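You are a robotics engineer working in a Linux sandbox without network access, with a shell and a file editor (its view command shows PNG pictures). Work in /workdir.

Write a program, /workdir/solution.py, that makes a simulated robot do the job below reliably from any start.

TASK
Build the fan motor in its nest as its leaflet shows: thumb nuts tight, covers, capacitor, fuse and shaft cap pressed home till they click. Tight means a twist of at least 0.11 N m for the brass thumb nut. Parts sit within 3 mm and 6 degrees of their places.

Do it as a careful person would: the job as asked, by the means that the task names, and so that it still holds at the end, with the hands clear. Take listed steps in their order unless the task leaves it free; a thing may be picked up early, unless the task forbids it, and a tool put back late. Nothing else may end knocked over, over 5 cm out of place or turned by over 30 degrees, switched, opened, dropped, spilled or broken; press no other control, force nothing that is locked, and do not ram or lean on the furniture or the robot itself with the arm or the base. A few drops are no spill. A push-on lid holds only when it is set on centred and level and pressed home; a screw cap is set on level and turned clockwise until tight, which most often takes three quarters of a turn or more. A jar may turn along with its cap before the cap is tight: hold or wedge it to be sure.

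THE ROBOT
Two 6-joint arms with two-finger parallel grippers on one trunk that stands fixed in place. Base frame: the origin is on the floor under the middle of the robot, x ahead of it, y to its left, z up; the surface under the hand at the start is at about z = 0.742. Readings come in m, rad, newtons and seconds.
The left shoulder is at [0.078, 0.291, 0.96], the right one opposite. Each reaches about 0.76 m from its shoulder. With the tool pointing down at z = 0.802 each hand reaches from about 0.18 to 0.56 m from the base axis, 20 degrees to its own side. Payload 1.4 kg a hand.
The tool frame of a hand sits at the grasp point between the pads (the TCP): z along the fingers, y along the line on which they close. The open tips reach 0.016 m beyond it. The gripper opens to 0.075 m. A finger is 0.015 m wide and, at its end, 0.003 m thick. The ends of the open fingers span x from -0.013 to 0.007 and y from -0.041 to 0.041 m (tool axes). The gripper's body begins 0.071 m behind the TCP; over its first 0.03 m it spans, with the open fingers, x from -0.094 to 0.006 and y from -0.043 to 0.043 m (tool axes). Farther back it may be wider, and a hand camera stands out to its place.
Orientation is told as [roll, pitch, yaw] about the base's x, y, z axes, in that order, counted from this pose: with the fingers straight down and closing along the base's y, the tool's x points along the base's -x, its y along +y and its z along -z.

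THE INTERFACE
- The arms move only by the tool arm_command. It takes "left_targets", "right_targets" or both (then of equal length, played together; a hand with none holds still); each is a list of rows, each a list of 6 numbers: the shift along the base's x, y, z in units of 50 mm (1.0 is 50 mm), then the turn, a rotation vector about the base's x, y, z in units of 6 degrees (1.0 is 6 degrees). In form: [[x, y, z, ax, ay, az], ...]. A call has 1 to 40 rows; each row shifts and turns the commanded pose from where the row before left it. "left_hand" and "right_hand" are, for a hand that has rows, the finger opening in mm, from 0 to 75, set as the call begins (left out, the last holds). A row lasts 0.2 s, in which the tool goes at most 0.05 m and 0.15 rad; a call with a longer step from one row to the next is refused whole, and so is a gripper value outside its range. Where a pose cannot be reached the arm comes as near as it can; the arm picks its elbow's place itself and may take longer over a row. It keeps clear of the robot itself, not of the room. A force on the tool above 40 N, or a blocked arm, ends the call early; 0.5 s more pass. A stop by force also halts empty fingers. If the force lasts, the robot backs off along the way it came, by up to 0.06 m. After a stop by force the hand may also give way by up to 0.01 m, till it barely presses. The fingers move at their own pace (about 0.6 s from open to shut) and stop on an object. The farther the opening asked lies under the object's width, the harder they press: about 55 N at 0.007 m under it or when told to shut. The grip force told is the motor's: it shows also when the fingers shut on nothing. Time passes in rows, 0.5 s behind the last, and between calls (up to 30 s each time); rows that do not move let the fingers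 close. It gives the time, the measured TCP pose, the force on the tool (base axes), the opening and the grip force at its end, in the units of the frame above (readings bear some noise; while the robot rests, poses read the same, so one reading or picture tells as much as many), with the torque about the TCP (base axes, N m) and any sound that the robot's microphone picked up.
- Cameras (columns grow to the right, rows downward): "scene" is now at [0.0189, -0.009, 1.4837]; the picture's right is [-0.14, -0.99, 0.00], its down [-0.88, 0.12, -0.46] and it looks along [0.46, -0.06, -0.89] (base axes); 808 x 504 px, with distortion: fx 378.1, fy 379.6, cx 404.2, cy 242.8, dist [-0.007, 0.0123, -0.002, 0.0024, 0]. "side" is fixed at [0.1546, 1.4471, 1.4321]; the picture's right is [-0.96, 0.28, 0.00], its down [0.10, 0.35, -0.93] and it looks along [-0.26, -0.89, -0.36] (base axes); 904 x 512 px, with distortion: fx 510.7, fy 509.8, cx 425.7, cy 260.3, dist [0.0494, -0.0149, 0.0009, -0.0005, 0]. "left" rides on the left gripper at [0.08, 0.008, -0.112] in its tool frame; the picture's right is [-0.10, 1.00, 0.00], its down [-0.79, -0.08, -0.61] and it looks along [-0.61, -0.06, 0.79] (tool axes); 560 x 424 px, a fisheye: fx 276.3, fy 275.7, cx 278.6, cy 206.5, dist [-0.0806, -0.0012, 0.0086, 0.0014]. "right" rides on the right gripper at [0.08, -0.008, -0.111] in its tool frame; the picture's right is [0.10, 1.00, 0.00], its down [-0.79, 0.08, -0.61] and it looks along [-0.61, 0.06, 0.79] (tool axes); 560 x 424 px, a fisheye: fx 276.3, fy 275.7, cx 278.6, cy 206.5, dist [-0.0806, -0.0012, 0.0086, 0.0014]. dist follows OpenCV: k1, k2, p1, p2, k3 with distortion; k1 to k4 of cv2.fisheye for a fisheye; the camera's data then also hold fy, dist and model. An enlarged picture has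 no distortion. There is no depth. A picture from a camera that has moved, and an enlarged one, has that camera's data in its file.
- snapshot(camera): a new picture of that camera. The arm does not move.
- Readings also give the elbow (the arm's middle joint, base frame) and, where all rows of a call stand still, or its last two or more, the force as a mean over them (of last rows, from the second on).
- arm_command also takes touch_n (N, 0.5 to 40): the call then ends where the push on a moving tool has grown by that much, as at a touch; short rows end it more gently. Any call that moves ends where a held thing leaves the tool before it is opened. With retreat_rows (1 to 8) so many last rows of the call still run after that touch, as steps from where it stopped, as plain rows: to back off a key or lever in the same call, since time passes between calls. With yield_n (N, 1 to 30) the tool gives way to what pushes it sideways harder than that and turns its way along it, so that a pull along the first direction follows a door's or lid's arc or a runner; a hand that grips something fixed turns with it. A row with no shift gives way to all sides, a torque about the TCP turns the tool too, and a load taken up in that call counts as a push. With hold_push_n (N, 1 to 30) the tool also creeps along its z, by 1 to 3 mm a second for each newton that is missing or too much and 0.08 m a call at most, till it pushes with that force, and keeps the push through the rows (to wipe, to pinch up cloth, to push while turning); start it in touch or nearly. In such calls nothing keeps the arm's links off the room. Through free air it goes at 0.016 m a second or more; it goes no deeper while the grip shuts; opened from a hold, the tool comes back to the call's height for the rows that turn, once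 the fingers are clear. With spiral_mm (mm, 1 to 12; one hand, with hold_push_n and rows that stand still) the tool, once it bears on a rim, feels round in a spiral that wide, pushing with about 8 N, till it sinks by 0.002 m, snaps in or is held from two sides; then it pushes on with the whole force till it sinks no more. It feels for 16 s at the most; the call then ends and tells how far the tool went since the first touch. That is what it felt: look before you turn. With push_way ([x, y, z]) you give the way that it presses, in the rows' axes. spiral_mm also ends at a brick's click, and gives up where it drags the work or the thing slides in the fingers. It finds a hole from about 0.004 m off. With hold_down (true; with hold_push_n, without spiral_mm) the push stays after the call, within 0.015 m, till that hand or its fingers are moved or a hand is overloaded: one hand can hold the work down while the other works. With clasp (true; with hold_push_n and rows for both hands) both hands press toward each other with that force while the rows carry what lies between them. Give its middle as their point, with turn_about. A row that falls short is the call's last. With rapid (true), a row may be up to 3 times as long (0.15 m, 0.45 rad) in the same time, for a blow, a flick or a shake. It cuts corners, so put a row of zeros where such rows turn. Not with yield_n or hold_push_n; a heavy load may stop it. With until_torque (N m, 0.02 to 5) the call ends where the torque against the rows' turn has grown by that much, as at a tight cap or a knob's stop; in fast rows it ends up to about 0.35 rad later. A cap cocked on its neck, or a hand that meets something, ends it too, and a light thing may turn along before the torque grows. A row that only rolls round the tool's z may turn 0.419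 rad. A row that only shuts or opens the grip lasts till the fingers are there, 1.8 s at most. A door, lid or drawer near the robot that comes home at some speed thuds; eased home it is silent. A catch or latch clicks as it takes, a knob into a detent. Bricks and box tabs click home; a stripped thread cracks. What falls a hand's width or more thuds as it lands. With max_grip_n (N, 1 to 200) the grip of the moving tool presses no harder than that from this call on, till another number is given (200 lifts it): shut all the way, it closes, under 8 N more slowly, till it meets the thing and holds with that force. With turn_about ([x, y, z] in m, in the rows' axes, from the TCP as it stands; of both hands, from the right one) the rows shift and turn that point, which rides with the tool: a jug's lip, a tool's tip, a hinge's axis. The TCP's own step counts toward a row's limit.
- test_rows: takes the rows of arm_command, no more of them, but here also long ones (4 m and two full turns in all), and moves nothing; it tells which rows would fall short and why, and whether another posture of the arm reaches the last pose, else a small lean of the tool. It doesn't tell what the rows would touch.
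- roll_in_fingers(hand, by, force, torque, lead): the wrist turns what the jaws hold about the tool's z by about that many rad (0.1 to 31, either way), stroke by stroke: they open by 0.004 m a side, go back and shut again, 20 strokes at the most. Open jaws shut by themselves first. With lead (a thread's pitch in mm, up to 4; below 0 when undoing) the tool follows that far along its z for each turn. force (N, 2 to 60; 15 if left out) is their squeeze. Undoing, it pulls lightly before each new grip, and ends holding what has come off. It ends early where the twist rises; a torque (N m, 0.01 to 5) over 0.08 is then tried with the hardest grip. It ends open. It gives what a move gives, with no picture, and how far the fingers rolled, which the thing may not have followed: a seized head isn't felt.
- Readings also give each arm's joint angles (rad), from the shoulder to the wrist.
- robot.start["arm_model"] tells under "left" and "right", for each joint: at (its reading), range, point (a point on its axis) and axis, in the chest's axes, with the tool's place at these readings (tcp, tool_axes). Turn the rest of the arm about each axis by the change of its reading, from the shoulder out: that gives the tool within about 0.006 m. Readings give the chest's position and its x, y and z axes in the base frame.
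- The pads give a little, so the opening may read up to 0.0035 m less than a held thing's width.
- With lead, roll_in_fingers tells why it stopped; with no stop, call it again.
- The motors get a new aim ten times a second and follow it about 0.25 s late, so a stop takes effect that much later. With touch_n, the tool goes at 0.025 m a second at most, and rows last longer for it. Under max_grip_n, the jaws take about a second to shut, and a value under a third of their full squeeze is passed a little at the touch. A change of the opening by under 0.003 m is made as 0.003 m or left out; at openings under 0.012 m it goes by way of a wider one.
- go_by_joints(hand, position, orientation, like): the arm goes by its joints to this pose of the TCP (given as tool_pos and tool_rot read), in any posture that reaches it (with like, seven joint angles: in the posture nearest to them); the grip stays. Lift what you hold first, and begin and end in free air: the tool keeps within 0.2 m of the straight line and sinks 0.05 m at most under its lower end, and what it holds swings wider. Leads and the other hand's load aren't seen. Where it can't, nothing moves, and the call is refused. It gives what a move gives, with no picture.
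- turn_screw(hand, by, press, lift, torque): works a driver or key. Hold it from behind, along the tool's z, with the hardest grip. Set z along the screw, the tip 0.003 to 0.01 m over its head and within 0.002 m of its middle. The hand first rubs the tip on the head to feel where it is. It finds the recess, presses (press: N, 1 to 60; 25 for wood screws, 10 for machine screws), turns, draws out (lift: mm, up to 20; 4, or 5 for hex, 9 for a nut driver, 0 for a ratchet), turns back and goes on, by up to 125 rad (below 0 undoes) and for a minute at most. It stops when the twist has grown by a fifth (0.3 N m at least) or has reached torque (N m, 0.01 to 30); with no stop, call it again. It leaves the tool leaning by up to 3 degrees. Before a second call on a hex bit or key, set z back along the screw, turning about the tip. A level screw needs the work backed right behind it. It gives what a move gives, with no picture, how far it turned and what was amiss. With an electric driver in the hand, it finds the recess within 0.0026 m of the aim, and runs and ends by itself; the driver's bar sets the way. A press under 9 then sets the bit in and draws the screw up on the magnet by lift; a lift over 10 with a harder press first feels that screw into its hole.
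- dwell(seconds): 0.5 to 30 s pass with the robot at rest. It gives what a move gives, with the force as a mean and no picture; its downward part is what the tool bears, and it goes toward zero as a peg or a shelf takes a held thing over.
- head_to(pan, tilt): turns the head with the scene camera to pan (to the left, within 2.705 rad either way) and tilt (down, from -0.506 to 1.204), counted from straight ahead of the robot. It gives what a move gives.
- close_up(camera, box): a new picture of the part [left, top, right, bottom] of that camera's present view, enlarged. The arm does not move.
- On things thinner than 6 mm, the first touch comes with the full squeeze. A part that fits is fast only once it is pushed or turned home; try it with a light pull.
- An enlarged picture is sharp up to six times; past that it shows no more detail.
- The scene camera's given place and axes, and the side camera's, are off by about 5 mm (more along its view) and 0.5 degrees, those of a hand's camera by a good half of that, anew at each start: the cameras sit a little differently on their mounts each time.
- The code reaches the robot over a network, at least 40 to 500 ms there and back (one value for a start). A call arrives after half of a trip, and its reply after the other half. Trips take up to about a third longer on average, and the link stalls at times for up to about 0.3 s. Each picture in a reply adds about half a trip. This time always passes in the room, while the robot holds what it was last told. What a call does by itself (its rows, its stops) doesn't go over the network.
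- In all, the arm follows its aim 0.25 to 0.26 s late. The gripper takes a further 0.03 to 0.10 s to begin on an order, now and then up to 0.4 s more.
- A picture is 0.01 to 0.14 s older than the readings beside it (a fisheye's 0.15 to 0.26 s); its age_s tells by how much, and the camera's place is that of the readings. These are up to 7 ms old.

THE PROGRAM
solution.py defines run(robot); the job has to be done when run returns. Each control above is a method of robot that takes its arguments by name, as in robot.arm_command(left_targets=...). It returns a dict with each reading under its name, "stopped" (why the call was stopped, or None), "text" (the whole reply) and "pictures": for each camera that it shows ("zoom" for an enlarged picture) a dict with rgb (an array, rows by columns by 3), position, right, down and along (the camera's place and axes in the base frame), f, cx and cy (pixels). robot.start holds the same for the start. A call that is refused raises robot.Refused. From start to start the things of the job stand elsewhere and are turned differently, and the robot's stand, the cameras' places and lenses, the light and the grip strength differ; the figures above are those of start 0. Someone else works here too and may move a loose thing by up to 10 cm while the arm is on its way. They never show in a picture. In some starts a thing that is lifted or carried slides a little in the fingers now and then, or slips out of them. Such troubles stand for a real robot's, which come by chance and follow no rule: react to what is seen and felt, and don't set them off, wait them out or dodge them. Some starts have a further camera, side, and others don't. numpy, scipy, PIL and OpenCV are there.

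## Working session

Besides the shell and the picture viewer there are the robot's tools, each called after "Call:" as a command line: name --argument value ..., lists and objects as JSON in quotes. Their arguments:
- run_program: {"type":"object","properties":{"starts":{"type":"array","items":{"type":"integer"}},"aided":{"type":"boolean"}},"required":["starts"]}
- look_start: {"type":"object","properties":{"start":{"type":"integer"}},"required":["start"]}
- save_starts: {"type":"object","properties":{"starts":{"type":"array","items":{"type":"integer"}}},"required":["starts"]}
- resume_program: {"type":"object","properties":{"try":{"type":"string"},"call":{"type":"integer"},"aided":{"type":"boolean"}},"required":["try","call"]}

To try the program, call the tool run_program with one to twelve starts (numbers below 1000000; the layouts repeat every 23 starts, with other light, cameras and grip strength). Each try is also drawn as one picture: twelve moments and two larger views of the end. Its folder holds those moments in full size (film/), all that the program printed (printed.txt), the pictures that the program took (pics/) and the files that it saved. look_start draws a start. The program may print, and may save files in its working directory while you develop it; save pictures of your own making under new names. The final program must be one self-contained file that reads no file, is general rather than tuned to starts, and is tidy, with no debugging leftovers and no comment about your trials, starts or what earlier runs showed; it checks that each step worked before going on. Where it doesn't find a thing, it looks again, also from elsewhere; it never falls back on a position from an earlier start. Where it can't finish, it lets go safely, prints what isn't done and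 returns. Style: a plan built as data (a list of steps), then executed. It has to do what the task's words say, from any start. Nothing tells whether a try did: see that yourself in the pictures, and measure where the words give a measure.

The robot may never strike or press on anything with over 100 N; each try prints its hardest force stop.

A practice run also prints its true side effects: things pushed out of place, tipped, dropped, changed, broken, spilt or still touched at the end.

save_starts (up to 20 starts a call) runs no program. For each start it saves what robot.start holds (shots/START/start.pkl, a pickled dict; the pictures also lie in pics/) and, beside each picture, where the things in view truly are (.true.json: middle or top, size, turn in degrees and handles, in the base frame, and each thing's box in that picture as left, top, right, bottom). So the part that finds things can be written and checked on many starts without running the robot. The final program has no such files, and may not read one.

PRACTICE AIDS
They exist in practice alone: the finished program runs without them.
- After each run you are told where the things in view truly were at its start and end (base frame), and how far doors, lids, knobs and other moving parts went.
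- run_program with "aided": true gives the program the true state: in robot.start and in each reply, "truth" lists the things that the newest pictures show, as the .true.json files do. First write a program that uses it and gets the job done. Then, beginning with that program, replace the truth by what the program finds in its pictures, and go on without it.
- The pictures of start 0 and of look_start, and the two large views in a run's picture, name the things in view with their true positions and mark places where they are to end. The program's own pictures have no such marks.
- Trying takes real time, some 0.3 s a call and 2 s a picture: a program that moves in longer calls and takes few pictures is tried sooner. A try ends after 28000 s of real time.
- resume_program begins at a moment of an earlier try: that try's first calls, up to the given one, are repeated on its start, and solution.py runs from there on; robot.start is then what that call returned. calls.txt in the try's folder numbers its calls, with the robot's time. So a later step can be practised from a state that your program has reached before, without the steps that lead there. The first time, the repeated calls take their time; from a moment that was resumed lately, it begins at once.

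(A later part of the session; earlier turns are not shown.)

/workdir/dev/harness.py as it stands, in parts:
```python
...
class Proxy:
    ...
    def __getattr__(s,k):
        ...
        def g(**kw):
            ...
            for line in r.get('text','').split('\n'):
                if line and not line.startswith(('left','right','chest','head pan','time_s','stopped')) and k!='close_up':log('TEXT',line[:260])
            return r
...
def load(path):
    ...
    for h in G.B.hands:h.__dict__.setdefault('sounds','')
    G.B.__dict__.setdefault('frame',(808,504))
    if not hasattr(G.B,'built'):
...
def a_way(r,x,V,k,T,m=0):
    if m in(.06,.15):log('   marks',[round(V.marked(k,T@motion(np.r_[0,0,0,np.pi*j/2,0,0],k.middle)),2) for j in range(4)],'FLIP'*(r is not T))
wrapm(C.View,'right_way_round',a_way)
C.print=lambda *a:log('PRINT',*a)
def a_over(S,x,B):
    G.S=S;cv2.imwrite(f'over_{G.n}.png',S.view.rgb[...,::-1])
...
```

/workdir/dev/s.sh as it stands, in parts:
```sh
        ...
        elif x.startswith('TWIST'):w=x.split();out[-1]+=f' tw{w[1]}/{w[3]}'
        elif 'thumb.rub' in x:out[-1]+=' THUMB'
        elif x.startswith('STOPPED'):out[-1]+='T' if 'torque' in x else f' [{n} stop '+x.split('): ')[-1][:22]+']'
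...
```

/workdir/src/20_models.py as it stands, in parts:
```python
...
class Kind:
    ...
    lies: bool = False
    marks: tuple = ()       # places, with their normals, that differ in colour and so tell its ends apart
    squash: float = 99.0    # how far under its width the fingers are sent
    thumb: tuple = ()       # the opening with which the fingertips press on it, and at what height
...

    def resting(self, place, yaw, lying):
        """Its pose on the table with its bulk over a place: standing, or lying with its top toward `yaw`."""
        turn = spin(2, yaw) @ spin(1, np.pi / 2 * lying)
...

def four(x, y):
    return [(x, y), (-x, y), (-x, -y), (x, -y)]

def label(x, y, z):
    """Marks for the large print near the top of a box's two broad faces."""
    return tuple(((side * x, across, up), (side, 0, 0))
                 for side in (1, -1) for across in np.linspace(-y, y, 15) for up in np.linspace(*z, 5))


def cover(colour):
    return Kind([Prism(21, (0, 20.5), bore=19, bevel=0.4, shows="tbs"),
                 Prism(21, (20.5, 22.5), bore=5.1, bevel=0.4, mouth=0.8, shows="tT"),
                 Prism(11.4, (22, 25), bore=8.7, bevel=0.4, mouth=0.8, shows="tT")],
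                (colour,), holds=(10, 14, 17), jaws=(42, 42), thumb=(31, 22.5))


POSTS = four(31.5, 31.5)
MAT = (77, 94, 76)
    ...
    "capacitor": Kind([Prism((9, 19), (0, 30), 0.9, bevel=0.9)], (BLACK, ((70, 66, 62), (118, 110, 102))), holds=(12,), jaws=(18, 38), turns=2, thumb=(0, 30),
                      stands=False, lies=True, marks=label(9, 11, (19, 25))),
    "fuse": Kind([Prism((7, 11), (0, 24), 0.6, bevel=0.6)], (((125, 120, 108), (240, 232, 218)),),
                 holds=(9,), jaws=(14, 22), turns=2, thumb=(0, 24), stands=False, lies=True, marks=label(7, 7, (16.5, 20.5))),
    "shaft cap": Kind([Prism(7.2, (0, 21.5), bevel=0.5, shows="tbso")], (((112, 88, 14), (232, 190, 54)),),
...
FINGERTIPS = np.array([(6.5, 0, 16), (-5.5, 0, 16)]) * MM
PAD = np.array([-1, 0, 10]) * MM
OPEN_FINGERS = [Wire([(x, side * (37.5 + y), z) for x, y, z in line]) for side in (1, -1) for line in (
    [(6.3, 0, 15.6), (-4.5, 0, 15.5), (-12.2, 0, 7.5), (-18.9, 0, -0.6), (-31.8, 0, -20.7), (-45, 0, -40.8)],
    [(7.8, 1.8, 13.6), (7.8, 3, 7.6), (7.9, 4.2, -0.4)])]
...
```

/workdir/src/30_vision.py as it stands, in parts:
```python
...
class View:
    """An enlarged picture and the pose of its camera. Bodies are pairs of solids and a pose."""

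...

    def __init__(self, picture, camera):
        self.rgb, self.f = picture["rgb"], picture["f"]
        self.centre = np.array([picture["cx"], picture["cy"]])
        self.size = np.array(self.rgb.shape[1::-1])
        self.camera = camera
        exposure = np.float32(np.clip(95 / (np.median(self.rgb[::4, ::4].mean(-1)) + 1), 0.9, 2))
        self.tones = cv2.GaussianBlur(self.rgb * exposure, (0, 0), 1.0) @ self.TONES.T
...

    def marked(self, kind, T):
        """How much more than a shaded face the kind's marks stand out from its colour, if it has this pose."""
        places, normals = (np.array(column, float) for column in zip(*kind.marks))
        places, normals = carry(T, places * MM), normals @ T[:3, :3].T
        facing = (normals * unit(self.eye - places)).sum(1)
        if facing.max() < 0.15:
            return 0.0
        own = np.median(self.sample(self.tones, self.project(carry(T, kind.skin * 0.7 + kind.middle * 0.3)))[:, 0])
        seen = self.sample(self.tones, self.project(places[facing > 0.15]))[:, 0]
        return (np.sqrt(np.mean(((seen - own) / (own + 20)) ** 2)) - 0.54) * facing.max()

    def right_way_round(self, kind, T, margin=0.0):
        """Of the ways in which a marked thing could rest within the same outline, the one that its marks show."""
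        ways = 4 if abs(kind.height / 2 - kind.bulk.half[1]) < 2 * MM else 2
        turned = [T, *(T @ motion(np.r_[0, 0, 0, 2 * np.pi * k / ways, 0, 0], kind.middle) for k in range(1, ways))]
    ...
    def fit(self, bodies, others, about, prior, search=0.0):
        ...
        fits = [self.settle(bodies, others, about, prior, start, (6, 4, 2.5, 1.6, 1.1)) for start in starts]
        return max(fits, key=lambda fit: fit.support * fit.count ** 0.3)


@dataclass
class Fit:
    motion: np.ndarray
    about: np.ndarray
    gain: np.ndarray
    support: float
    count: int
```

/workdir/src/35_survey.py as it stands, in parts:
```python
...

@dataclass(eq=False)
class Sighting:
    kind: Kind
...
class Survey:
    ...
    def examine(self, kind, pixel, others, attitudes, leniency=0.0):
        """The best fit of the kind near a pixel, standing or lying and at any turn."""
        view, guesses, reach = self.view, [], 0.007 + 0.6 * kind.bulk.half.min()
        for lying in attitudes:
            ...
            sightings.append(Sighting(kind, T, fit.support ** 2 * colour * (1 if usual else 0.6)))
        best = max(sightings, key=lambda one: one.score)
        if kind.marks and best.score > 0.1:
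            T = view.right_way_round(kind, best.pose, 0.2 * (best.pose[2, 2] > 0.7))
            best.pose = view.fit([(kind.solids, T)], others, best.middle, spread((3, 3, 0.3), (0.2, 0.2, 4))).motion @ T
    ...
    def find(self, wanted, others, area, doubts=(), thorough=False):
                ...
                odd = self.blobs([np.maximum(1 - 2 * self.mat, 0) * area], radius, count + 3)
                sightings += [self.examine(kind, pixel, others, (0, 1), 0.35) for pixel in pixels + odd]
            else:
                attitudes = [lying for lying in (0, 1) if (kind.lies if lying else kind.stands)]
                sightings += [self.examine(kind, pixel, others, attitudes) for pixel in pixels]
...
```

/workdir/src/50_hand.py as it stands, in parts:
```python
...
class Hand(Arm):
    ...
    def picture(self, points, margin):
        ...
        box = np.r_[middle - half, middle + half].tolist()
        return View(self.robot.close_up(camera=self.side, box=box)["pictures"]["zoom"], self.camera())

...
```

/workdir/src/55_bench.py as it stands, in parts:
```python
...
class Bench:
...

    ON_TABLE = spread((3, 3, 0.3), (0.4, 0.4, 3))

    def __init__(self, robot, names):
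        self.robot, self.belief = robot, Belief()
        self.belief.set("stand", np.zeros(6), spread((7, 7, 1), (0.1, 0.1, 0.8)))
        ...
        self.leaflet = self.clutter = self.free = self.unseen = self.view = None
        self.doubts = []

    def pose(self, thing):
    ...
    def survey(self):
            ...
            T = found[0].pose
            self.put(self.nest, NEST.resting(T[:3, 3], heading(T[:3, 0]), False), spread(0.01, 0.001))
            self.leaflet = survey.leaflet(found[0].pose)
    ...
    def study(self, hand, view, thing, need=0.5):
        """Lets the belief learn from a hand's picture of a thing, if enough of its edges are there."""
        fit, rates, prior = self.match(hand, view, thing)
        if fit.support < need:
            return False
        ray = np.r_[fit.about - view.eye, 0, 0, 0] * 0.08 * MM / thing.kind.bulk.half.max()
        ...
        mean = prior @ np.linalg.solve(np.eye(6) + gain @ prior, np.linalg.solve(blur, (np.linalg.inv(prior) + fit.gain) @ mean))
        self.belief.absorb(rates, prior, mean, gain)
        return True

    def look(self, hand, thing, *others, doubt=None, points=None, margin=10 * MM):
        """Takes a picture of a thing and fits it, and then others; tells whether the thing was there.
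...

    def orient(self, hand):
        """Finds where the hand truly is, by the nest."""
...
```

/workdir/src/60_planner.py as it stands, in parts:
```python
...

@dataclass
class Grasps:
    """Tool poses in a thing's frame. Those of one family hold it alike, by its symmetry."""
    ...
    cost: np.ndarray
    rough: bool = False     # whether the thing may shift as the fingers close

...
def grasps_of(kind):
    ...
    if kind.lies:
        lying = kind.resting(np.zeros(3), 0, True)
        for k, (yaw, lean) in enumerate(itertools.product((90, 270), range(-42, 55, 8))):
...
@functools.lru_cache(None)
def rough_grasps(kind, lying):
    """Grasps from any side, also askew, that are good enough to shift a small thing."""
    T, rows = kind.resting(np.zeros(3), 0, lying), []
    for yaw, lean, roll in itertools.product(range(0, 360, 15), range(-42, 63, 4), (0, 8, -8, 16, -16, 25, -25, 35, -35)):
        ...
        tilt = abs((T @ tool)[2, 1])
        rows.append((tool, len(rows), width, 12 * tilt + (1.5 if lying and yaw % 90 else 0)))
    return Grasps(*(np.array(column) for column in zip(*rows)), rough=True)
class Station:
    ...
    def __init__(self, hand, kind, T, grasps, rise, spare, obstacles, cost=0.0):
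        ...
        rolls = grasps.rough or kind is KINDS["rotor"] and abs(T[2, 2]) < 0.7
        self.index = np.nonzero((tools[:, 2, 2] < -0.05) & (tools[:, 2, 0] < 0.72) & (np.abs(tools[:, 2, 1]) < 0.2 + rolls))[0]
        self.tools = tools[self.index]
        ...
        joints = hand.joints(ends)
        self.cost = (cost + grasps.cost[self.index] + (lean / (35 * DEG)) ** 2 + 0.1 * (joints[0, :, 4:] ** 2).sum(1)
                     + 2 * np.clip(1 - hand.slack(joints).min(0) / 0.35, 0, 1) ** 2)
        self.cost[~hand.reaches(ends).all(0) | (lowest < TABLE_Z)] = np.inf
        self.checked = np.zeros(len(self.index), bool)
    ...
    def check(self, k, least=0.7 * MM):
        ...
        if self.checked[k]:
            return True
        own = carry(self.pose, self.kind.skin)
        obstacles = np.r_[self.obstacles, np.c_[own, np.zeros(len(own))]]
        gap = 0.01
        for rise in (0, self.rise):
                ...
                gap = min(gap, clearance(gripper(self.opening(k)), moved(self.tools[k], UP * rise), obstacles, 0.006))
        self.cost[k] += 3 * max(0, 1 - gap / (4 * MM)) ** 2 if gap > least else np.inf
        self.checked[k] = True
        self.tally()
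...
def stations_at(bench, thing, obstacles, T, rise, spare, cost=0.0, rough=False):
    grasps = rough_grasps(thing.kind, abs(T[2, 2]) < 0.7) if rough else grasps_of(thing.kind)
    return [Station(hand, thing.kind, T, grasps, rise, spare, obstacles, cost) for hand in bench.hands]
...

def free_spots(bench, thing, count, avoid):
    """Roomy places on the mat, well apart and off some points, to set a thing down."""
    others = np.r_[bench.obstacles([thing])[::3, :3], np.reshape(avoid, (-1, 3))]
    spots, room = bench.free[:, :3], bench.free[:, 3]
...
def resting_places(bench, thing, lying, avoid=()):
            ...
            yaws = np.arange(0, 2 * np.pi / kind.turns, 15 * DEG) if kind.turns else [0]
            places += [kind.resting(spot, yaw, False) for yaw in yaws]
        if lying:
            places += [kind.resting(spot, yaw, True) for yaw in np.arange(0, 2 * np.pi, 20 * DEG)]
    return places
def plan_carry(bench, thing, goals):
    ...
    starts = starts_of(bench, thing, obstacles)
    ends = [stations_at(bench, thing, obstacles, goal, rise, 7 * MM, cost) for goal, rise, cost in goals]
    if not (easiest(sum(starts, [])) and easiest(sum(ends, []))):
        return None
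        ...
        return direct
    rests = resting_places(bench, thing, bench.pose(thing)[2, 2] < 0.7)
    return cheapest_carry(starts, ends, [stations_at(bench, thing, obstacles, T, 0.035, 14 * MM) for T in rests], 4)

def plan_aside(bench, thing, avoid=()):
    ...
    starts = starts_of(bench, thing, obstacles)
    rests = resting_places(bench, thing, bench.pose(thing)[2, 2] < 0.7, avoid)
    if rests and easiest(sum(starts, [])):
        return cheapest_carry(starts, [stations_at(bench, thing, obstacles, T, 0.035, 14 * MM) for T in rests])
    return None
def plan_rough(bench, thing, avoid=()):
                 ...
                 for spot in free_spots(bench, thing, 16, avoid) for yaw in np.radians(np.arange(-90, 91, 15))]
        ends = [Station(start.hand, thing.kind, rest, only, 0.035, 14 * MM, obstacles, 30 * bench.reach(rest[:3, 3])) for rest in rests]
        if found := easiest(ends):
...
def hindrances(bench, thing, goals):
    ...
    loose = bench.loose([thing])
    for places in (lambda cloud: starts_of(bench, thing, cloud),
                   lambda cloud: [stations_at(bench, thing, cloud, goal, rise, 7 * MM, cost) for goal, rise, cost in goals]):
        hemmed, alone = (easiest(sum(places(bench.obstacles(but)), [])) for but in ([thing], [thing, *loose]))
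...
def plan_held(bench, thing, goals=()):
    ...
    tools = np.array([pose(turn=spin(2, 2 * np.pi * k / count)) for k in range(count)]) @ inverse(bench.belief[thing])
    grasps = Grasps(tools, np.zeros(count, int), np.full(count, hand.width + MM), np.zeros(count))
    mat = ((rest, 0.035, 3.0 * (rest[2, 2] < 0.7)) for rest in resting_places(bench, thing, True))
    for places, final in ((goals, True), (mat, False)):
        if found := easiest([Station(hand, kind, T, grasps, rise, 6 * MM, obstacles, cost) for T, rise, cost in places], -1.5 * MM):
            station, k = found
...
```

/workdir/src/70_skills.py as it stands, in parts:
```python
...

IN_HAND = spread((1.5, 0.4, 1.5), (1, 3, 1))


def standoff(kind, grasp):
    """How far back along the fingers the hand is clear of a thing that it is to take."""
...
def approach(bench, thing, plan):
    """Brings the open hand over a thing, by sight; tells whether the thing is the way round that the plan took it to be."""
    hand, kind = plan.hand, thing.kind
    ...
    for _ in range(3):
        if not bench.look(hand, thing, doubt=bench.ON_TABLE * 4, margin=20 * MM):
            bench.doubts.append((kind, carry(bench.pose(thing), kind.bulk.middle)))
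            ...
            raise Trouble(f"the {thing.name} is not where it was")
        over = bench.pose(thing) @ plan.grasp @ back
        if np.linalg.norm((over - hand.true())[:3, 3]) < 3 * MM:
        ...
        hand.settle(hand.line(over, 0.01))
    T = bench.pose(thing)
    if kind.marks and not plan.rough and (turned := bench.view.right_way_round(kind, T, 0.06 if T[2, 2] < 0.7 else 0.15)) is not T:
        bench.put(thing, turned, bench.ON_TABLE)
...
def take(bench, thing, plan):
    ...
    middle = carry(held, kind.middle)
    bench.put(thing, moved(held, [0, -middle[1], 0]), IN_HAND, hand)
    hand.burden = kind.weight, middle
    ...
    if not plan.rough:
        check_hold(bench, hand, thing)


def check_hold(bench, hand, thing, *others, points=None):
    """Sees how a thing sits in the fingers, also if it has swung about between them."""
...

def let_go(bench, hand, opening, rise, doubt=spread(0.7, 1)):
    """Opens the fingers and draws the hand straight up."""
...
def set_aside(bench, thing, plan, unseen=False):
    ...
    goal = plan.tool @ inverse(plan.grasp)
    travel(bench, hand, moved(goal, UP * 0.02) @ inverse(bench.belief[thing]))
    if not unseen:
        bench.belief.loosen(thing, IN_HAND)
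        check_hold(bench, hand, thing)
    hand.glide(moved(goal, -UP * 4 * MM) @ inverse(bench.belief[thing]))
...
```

```bash
cd /workdir; cat > /tmp/e1.py <<'EOF'
import sys;sys.path.insert(0,'dev')
from ed import *
# ---- models
rep('20_models.py','''@dataclass(eq=False)
class Kind:''','''STANDING, LYING, UPSIDE_DOWN, ON_EDGE = range(4)
ATTITUDES = np.eye(3), spin(1, np.pi / 2), spin(0, np.pi), spin(0, np.pi / 2)


@dataclass
class Mark:
    """Pairs of close places on a face (mm) that differ in brightness if its sign is 1, and do not if it is -1."""
    pairs: np.ndarray
    normal: tuple
    sign: int


@dataclass(eq=False)
class Kind:''')
rep('20_models.py','''    marks: tuple = ()       # places, with their normals, that differ in colour and so tell its ends apart
''','''    marks: tuple = ()       # what tells its ends apart
''')
between('20_models.py','''
    def resting(self''','def four(','''        self.attitudes = [STANDING, LYING] + [UPSIDE_DOWN] * (not self.reversible and not self.marks) + [ON_EDGE] * (self.turns == 2)

    def resting(self, place, yaw, attitude):
        """Its pose on the table with its bulk over a place; if it lies, with its top toward `yaw`."""
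        turn = spin(2, yaw) @ ATTITUDES[attitude]
        height = -((self.corners - self.bulk.middle) @ turn[2]).min()
        return pose(np.r_[place[:2], TABLE_Z + height] - turn @ self.bulk.middle, turn)


''')
between('20_models.py','def label(','def cover(','''def label(x, y, z):
    """Marks for a box's two broad faces: large print near the top, and none near the foot."""
    return tuple(Mark(np.array([[(side * x, across + lag, up) for across in np.linspace(-y, y, 21) for up in np.linspace(*band, 6)]
                                for lag in (-0.6, 0.6)]), (side, 0, 0), sign)
                 for side in (1, -1) for band, sign in ((z, 1), ((2.5, 7), -1)))


def mouth(height):
    """Marks for a cap's ends: the edge of a hole at the foot, and none at the top."""
    ring = spin(2, np.arange(16) * np.pi / 8)[:, :, 0]
    return tuple(Mark(np.array([ring * 3, ring * 5.3]) + UP * z, -sign * UP, sign) for z, sign in ((0, 1), (height, -1)))


''')
rep('20_models.py','label(7, 7, (16.5, 20.5))','label(7, 8, (15, 20))')
rep('20_models.py','''stands=False, lies=True,
                      marks=tuple(((x, y, 0), -UP) for x in (-2, 0, 2) for y in (-2, 0, 2))),''','''stands=False, lies=True, marks=mouth(21.5)),''')
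rep('20_models.py','''PAD = np.array([-1, 0, 10]) * MM
''','''PAD = np.array([-1, 0, 10]) * MM
SIGHT = np.array([-0.55, 0, 0.83])
''')
# ---- vision
between('30_vision.py','    def marked(','    def right_way_round','''    def marked(self, kind, T):
        """How well the picture bears out the kind's marks, if it has this pose."""
        score = 0.0
        for mark in kind.marks:
            pairs = carry(T, mark.pairs * MM)
            if T[:3, :3] @ mark.normal @ unit(self.eye - pairs[0, 0]) > 0.15:
                a, b = self.sample(self.tones, self.project(pairs))[..., 0]
                score += mark.sign * np.log((np.percentile(np.abs(a - b) / (np.maximum(a, b) + 20), 82) + 0.01) / 0.27)
        return score

''')
rep('30_vision.py','''    def __init__(self, picture, camera):
        self.rgb, self.f = picture["rgb"], picture["f"]''','''    def __init__(self, picture, camera, doubt=spread(0, 0)):
        self.rgb, self.f = picture["rgb"], picture["f"]''')
rep('30_vision.py','        self.camera = camera\n','        self.camera, self.doubt = camera, doubt\n')
rep('30_vision.py','"""An enlarged picture and the pose of its camera. Bodies are pairs of solids and a pose."""','"""An enlarged picture, the pose of its camera, and the doubt where the table is in it. Bodies are pairs of solids and a pose."""')
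rep('30_vision.py','''        return max(fits, key=lambda fit: fit.support * fit.count ** 0.3)
''','''        return max(fits, key=lambda fit: fit.support * fit.count ** 0.3)

    def resting_fits(self, kind, pixel, others, attitudes, reach):
        """The support and the pose of some good fits of a kind on the table near a pixel, at any turn."""
        fits = []
        for attitude in attitudes:
            place = self.onto_level(pixel, carry(kind.resting((0, 0), 0, attitude), kind.bulk.middle)[2])
            level = attitude in (LYING, ON_EDGE)
            prior = self.doubt + (spread((10, 10, 2), 9) if level and kind.height > 0.1 else spread((10, 10, 0.3), (0.2, 0.2, 8)))
            period = 2 * np.pi / (max(kind.turns, 1) if not level else 1 if len(kind.solids) > 1 else 2)
            step, tries = np.clip(0.005 / kind.radius, 5 * DEG, 15 * DEG), []
            for yaw in np.arange(0, period, step) if level or kind.turns else [0.0]:
                T = kind.resting(place, yaw, attitude)
                score, twist = self.shifts([(kind.solids, T)], others, place, prior, reach, 1)[0]
                tries.append((score, moved(T, twist[:3])))
            for _, T in sorted(tries, key=lambda one: -one[0])[:3]:
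                fit = self.fit([(kind.solids, T)], others, carry(T, kind.bulk.middle), prior)
                fits.append((fit.support, fit.motion @ T))
        return fits
''')
between('35_survey.py','''        view, guesses, reach = self.view''','''        best = max(sightings''','''        view, sightings = self.view, []
        for support, T in view.resting_fits(kind, pixel, others, attitudes, 0.007 + 0.6 * kind.bulk.half.min()):
            colour = leniency + (1 - leniency) * self.plausible(kind, T, others)
            usual = kind.lies if T[2, 2] < 0.7 else kind.stands
            sightings.append(Sighting(kind, T, support ** 2 * colour * (1 if usual else 0.6)))
''')
rep('35_survey.py','view.right_way_round(kind, best.pose, 0.2 * (best.pose[2, 2] > 0.7))','view.right_way_round(kind, best.pose)')
rep('35_survey.py','self.examine(kind, pixel, others, (0, 1), 0.35)','self.examine(kind, pixel, others, (STANDING, LYING), 0.35)')
rep('35_survey.py','attitudes = [lying for lying in (0, 1) if (kind.lies if lying else kind.stands)]','attitudes = [STANDING] * kind.stands + [LYING] * kind.lies')
rep('50_hand.py','["pictures"]["zoom"], self.camera())','["pictures"]["zoom"], self.camera(), spread((0, 0, 2), 0.7))')
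# ---- bench
rep('55_bench.py','''        """Lets the belief learn from a hand's picture of a thing, if enough of its edges are there."""''','''        """Lets the belief learn from a hand's picture of a thing; gives the share of its edges that are there, if enough are."""''')
rep('55_bench.py','''        if fit.support < need:
            return False''','''        if fit.support < need:
            return 0.0''')
rep('55_bench.py','''        self.belief.absorb(rates, prior, mean, gain)
        return True''','''        self.belief.absorb(rates, prior, mean, gain)
        return fit.support''')
between('55_bench.py','    def look(','    def orient','''    def look(self, hand, thing, doubt=None, margin=10 * MM):
        """Takes a picture of a thing and studies it; if it does not fit as expected, once more with `doubt` added to its pose."""
        view = self.view = hand.picture(carry(self.pose(thing), thing.kind.corners), margin)
        seen = self.study(hand, view, thing)
        if not seen and doubt is not None:
            self.belief.loosen(thing, doubt)
            seen = self.study(hand, view, thing)
        return seen

    def recognise(self, hand, thing):
        """Looks at a thing on the table; tells whether it rests as was believed, and puts the belief right if not."""
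        kind, seen = thing.kind, self.look(hand, thing, self.ON_TABLE * 4, 22 * MM)
        view, believed = self.view, self.pose(thing)
        T, middle = believed, carry(believed, kind.bulk.middle)
        if seen < 0.75:
            taken = np.array([carry(self.pose(other), other.kind.bulk.middle) for other in self.present([thing])])
            fits = view.resting_fits(kind, view.project(middle), self.in_the_way(hand, view, thing), kind.attitudes, 22 * MM)
            support, rival = max((fit for fit in fits if np.linalg.norm(carry(fit[1], kind.bulk.middle) - taken, axis=1).min() > 12 * MM),
                                 key=lambda fit: fit[0], default=(0, T))
            if support > max(seen + 0.08, 0.6) and (not seen or kind.attitude(rival) != kind.attitude(T)):
                T = rival
            elif not seen:
                self.doubts.append((kind, middle))
                thing.hidden = False
                raise Trouble(f"the {thing.name} is not where it was")
        if kind.marks:
            T = view.right_way_round(kind, T, 0.6 * (T is believed))
        if T is not believed:
            self.put(thing, T, self.ON_TABLE)
        return T is believed

    def check_hold(self, hand, thing, points=()):
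        """Sees how a thing sits in the fingers, also if it has swung about between them; some points are to be in the picture too."""
        kind, tool, seen = thing.kind, hand.true(), 0.0
        if hand.width > min(kind.jaws) * MM / 2:
            view = self.view = hand.picture(np.vstack([carry(self.pose(thing), kind.corners), *points]), 10 * MM)
            seen = self.study(hand, view, thing, 0.38)
            if seen < 0.78:
                axes, others, rivals = np.kron(np.eye(2), tool[:3, :3]), self.in_the_way(hand, view, thing), []
                for swing in self.SWINGS[:None if seen < 0.5 else 11]:
                    T = tool @ motion(np.r_[0, 0, 0, 0, swing, 0], PAD) @ self.belief[thing]
                    fit = view.fit([(kind.solids, T @ thing.strain)], others, carry(T, kind.middle),
                                   axes @ spread((4, 0.7, 4), (1, 5, 1)) @ axes.T, 12 * MM)
                    rivals.append((fit.support, inverse(tool) @ fit.motion @ T))
                support, rival = max(rivals, key=lambda one: one[0])
                if support > max(seen + 0.1, 0.6):
                    self.belief.set(thing, rival, self.IN_HAND * 4)
                    seen = self.study(hand, view, thing, 0.38)
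        if not seen:
            raise Trouble(f"the {thing.name} is not in the fingers")

''')
rep('55_bench.py','''(0.4, 0.4, 3))
''','''(0.4, 0.4, 3))
    IN_HAND = spread((1.5, 0.4, 1.5), (1, 3, 1))
    SWINGS = np.radians([0, 6, -6, 12, -12, 20, -20, 30, -30, 42, -42, 55, -55, 70, -70, 90, -90])
''')
rep('55_bench.py','        self.doubts = []\n','        self.doubts, self.shunned = [], []\n')
rep('55_bench.py','heading(T[:3, 0]), False)','heading(T[:3, 0]), STANDING)')
rep('20_models.py','''    def resting(self''','''    def attitude(self, T):
        """How it rests at a pose, as far as its outline shows."""
        if abs(T[2, 2]) > 0.7:
            return UPSIDE_DOWN if T[2, 2] < 0 and UPSIDE_DOWN in self.attitudes else STANDING
        return ON_EDGE if abs(T[2, 1]) > 0.7 and ON_EDGE in self.attitudes else LYING

    def resting(self''')
rep('20_models.py','''[ON_EDGE] * (self.turns == 2)''','''[ON_EDGE] * (self.turns == 2 and not self.square)''')
rep('20_models.py','''        self.attitudes =''','''        self.square = abs(self.height / 2 - self.bulk.half[1]) < 2 * MM
        self.attitudes =''')
rep('20_models.py','''        if abs(T[2, 2]) > 0.7:
            return UPSIDE''','''        if abs(T[2, 2]) > 0.7 or abs(T[2, 1]) > 0.7 and self.turns == 2 and self.square:
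            return UPSIDE''')
rep('30_vision.py','ways = 4 if abs(kind.height / 2 - kind.bulk.half[1]) < 2 * MM else 2','ways = 4 if kind.square else 2')
# ---- skills
between('70_skills.py','IN_HAND = ','def standoff','')
between('70_skills.py','''        if not bench.look(hand, thing, doubt=bench.ON_TABLE * 4''','''        over = bench''','''        if not bench.recognise(hand, thing):
            return False
''')
between('70_skills.py','''    T = bench.pose(thing)
    if kind.marks''','''    return True


def take''','')
rep('70_skills.py','tells whether the thing is the way round that the plan took it to be','tells whether the thing rests as the plan took it to')
between('70_skills.py','def check_hold','def let_go','')
rep('70_skills.py','[0, -middle[1], 0]), IN_HAND','[0, -middle[1], 0]), bench.IN_HAND')
between('70_skills.py','''    travel(bench, hand, moved(goal, UP * 0.02)''','''    let_go(bench, hand, plan.width + 14''','''    travel(bench, hand, moved(goal, UP * 0.02) @ inverse(bench.belief[thing]))
    if not unseen:
        bench.belief.loosen(thing, bench.IN_HAND)
        bench.check_hold(hand, thing)
    tool = moved(goal, -UP * MM) @ inverse(bench.belief[thing])
    hand.rub(tool, PAD, 1.5, 0, hand.line(tool, 3 * MM))
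    if not unseen and (bench.pose(thing) - goal)[2, 3] > 7 * MM:
        bench.shunned.append(goal[:3, 3])
        hand.glide(moved(hand.true(), UP * 0.03))
        raise Trouble(f"something is in the way where the {thing.name} was to be set down")
''')
rep('70_skills.py','        check_hold(bench, hand, thing)\n','        bench.check_hold(hand, thing)\n')
rep('70_skills.py','for unseen in (False, True):','for unseen in (False, False, True):')
# ---- fitting
rep('72_fitting.py','''        bench.belief.loosen(self.thing, IN_HAND / 9)
        points = np.r_[carry(bench.pose(self.thing), self.thing.kind.corners), [place - UP * 0.015]]
        check_hold(bench, self.hand, self.thing, self.guide, points=points)
''','''        bench.belief.loosen(self.thing, bench.IN_HAND / 9)
        bench.check_hold(self.hand, self.thing, [place - UP * 0.015])
        bench.study(self.hand, bench.view, self.guide)
''')
rep('72_fitting.py','''        """Rubs the part about on the rim of a gate until it sinks in."""
        hand, extra = self.hand, np.zeros(3)''','''        """Rubs the part about on the rim of a gate until it sinks in, or is caught in the middle."""
        hand, extra, trail = self.hand, np.zeros(3), []''')
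rep('72_fitting.py','''            if aside < 4 * MM and self.height() < gate - depth:
                return
''','''            trail.append(self.foot())
            caught = k > 2 and aside < 1.5 * MM and np.ptp(trail[-3:], axis=0).max() < 0.5 * MM and self.height() < gate + MM
            if caught or aside < 4 * MM and self.height() < gate - depth:
                return
''')
rep('72_fitting.py','self.enter(gate, min(2 * MM, (gate - end) / 2), k == 0)','self.enter(gate, min(self.step.lead * MM, gate - end) / 2, k == 0)')
rep('90_plan.py','''    tight: bool = False ''','''    lead: float = 4.0       # how far it slips into a gate without being pushed (mm)
    tight: bool = False ''')
rep('90_plan.py','Place("bush", (0, 0, 13), (23,), tight=True)','Place("bush", (0, 0, 13), (23.1,), lead=1.2, tight=True)')
rep('90_plan.py','TRIES = 5','TRIES = 7')
# ---- planner
rep('60_planner.py','''        self.index = np.nonzero((tools[:, 2, 2] < -0.05) & (tools[:, 2, 0] < 0.72) & (np.abs(tools[:, 2, 1]) < 0.2 + rolls))[0]''','''        self.index = np.nonzero((tools[:, 2, 2] < (0.05 if grasps.rough else -0.15)) & (tools[:, 2, 0] < 0.72 + 0.1 * grasps.rough)
                                & (np.abs(tools[:, 2, 1]) < 0.2 + rolls))[0]''')
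rep('60_planner.py','self.cost = (cost + grasps.cost[self.index] + (lean','self.cost = ((cost + grasps.cost)[self.index] + (lean')
rep('60_planner.py','~hand.reaches(ends).all(0)','~hand.reaches(ends, 0.03 if grasps.rough else 0.06).all(0)')
rep('60_planner.py','''        self.cost[k] += 3 * max(0, 1 - gap / (4 * MM)) ** 2 if gap > least else np.inf
''','''        self.cost[k] += np.inf if gap <= least else (3 * max(0, 1 - gap / 0.004) ** 2
                                                     + 3 * (1 - clearance(HAND_BODY, self.tools[k], obstacles, 0.015) / 0.015) ** 2)
''')
rep('60_planner.py','np.full(count, hand.width + MM), np.zeros(count))','np.full(count, hand.width + MM), np.zeros(count), True)')
rep('60_planner.py','rough: bool = False     # whether the thing may shift as the fingers close','rough: bool = False     # whether the hand may be rolled, and come nearer to its limits')
rep('60_planner.py','''def free_spots(''','''def ends_of(bench, thing, obstacles, goals):
    """The places for letting a thing go at its goals. Of one that was lying, the camera should see more than an end."""
    blind = 5 * thing.kind.lies * (np.abs(grasps_of(thing.kind).tools[:, 2, :3] @ SIGHT) > np.cos(20 * DEG))
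    return [stations_at(bench, thing, obstacles, goal, rise, 7 * MM, cost + blind) for goal, rise, cost in goals]


def stops_of(bench, thing, obstacles, avoid=()):
    """The places for setting a thing down on the mat, with ample room."""
    rests = resting_places(bench, thing, bench.pose(thing)[2, 2] < 0.7, avoid)
    return [stations_at(bench, thing, obstacles + AMPLE, T, 0.035, 14 * MM) for T in rests]


def free_spots(''')
rep('60_planner.py','np.reshape(avoid, (-1, 3))]','np.reshape(avoid, (-1, 3)), np.reshape(bench.shunned, (-1, 3))]')
rep('60_planner.py','''    ends = [stations_at(bench, thing, obstacles, goal, rise, 7 * MM, cost) for goal, rise, cost in goals]
''','''    ends = ends_of(bench, thing, obstacles, goals)
''')
rep('60_planner.py','''    rests = resting_places(bench, thing, bench.pose(thing)[2, 2] < 0.7)
    return cheapest_carry(starts, ends, [stations_at(bench, thing, obstacles, T, 0.035, 14 * MM) for T in rests], 4)''','''    return cheapest_carry(starts, ends, stops_of(bench, thing, obstacles), 4)''')
rep('60_planner.py','''    rests = resting_places(bench, thing, bench.pose(thing)[2, 2] < 0.7, avoid)
    if rests and easiest(sum(starts, [])):
        return cheapest_carry(starts, [stations_at(bench, thing, obstacles, T, 0.035, 14 * MM) for T in rests])''','''    if easiest(sum(starts, [])) and (stops := stops_of(bench, thing, obstacles, avoid)):
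        return cheapest_carry(starts, stops)''')
rep('60_planner.py','''lambda cloud: starts_of(bench, thing, cloud),
                   lambda cloud: [stations_at(bench, thing, cloud, goal, rise, 7 * MM, cost) for goal, rise, cost in goals]):''','''lambda cloud: starts_of(bench, thing, cloud), lambda cloud: ends_of(bench, thing, cloud, goals)):''')
rep('60_planner.py','only, 0.035, 14 * MM, obstacles, 30','only, 0.035, 14 * MM, obstacles + AMPLE, 30')
rep('60_planner.py','''    for places, final in ((goals, True), (mat, False)):
        if found := easiest([Station(hand, kind, T, grasps, rise, 6 * MM, obstacles, cost)''','''    for places, final in ((goals, True), (mat, False)):
        if found := easiest([Station(hand, kind, T, grasps, rise, 6 * MM, obstacles + AMPLE * (not final), cost)''')
rep('60_planner.py','''@dataclass
class Grasps:''','''AMPLE = np.array([0, 0, 0, 8 * MM])


@dataclass
class Grasps:''')
rep('60_planner.py','''        lying = kind.resting(np.zeros(3), 0, True)''','''        lying = kind.resting(np.zeros(3), 0, LYING)''')
rep('60_planner.py','''def rough_grasps(kind, lying):''','''def rough_grasps(kind, attitude):''')
rep('60_planner.py','kind.resting(np.zeros(3), 0, lying), []','kind.resting(np.zeros(3), 0, attitude), []')
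rep('60_planner.py','(1.5 if lying and yaw % 90 else 0)','(1.5 if attitude == LYING and yaw % 90 else 0)')
rep('60_planner.py','rough_grasps(thing.kind, abs(T[2, 2]) < 0.7)','rough_grasps(thing.kind, thing.kind.attitude(T))')
rep('60_planner.py','kind.resting(spot, yaw, False)','kind.resting(spot, yaw, STANDING)')
rep('60_planner.py','kind.resting(spot, yaw, True)','kind.resting(spot, yaw, LYING)')
rep('dev/harness.py',"if m in(.06,.15):log('   marks',[round(V.marked(k,T@motion(np.r_[0,0,0,np.pi*j/2,0,0],k.middle)),2)","if m:log('   marks',[float(round(V.marked(k,T@motion(np.r_[0,0,0,np.pi*j/2,0,0],k.middle)),1))")
rep('dev/harness.py',"def a_over(","wrapm(C.Bench,'recognise',lambda r,x,B,h,t:r or log('OTHERWISE',t.name,rel(B.pose(t))))\ndef a_over(")
rep('dev/harness.py',"not line.startswith(('left','right','chest','head pan','time_s','stopped'))","not line.startswith(('left','right','chest','head pan','time_s','stopped','stops so far'))")
rep('dev/harness.py',"    G.B.__dict__.setdefault('frame',(808,504))","    G.B.__dict__.setdefault('frame',(808,504));G.B.__dict__.setdefault('shunned',[])")
rep('dev/s.sh',"        elif 'thumb.rub'","        elif x.startswith('OTHERWISE'):out[-1]+=f' OTHERWISE@{n}'\n        elif 'thumb.rub'")
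EOF
python /tmp/e1.py && python dev/build.py; grep -n "bench.look(\|\.look(" src/*.py; cd dev; cat > m3.py <<'EOF'
from ld import *
import re
for r in sys.argv[1:]:
    d=rd(r);states=sorted((int(f.split('_')[-1][:-4]),f) for f in glob.glob(d+'/state_*.pkl'));cur=None;out=[];prev='';seen=set()
    for l in open(d+'/log.txt'):
        w=l.split()
        if len(w)>3 and w[2] in 'lr':prev=w[3];tcp=w[5]=='tcp'
        m=re.search(r'see (.*) (ok|NO) sup (\S+)',l)
        if not m or int(w[0]) in seen:continue
        n=int(w[0]);seen.add(n)
        if m[1]=='nest' or not re.match(r'approach|travel',prev) or not tcp or float(m[3])>.8:continue
        V,H,wd,nm,T=vw(r,n);k=KINDS[nm];V.doubt=spread((0,0,2),.7)
        if T[2,3]>.78:continue
        f=[s for c,s in states if c<=n][-1]
        if f!=cur:load(f);cur=f
        B=G.B;c=carry(T,k.bulk.middle);others=B.bodies([t for t in B.present() if t.name!=nm and np.linalg.norm(B.pose(t)[:3,3]-c)<.15])+[(gripper(wd)[:3],H)];t0=time.time()
        F=V.resting_fits(k,V.project(c),others,k.attitudes,.022)
        best={a:max([s for s,X in F if k.attitude(X)==a] or [0]) for a in k.attitudes};a0=k.attitude(T)
        out.append('%d%s %s:%s'%(n,nm[:3],m[3][2:],'/'.join(('*' if a==a0 else '')+'%.0f'%(100*s) for a,s in best.items())))
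    print(r[-2:],' '.join(out),'%.1fs'%(time.time()-t0),flush=True)
EOF
(python m3.py 032_start46 032_start57 > /tmp/o1 2>&1 & python m3.py 032_start24 032_start32 > /tmp/o2 2>&1; wait); cat /tmp/o1 /tmp/o2
```

```text
src/55_bench.py:174:        kind, seen = thing.kind, self.look(hand, thing, self.ON_TABLE * 4, 22 * MM)
src/55_bench.py:216:        if not self.look(hand, self.nest):
src/55_bench.py:218:            if not self.look(hand, self.nest):
src/72_fitting.py:53:            self.look(self.target(height, True))
src/72_fitting.py:70:            self.look(place)
src/72_fitting.py:108:        if not bench.look(hand, thing, doubt=spread(3, 6)):
src/75_screw.py:72:        if not bench.look(hand, nut, doubt=spread((0.5, 0.5, 3), 2)):
46 57fus 77:59/*76 59fus 74:60/*74 74cap 69:43/*67/62 76cap 68:42/*67/58 90cap 70:54/*70/32 191cap 56:43/*64/13 193cap 66:41/*66/13 632fel 76:*76/55 634fel 76:*76/55 662blu 70:*70/49/69 664blu 71:*70/49/69 666blu 68:*68/52/67 0.3s
57 27fus 58:26/*63 29fus 59:32/*66 43fus 80:*80/58 45fus 80:*80/58 78cap 69:48/*70/48 80cap 68:49/*71/33 96cap 76:72/*76/62 236bus 69:18/*72 238bus 75:17/*75 255bus 62:15/*61 257bus 61:14/*62 0.1s
24 26fus 77:54/*77 40fus 69:48/*69 42fus 68:54/*67 59fus 52:*55/74 61fus 57:*54/80 111cap 80:73/*80/64 127cap 73:*73/51/51 240bla 68:*68/20/45 242bla 65:*65/17/55 268bla 69:*68/18/50 270bla 68:*68/14/44 367rot 79:*79/33/15 369rot 78:*78/22/16 450nut 78:*79/39/42 568fel 78:*79/29 570fel 78:*78/38 592blu 75:*75/44/71 0.4s
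32 26fus 62:44/*62 28fus 60:48/*57 30fus 62:38/*63 48fus 69:*66/51 50fus 69:*69/56 87cap 73:58/*73/60 89cap 76:46/*76/65 91cap 75:60/*76/60 107cap 77:63/*96/44 109cap 76:65/*80/16 123cap 75:*75/52/40 253bus 34:*38/21 0.1s
```

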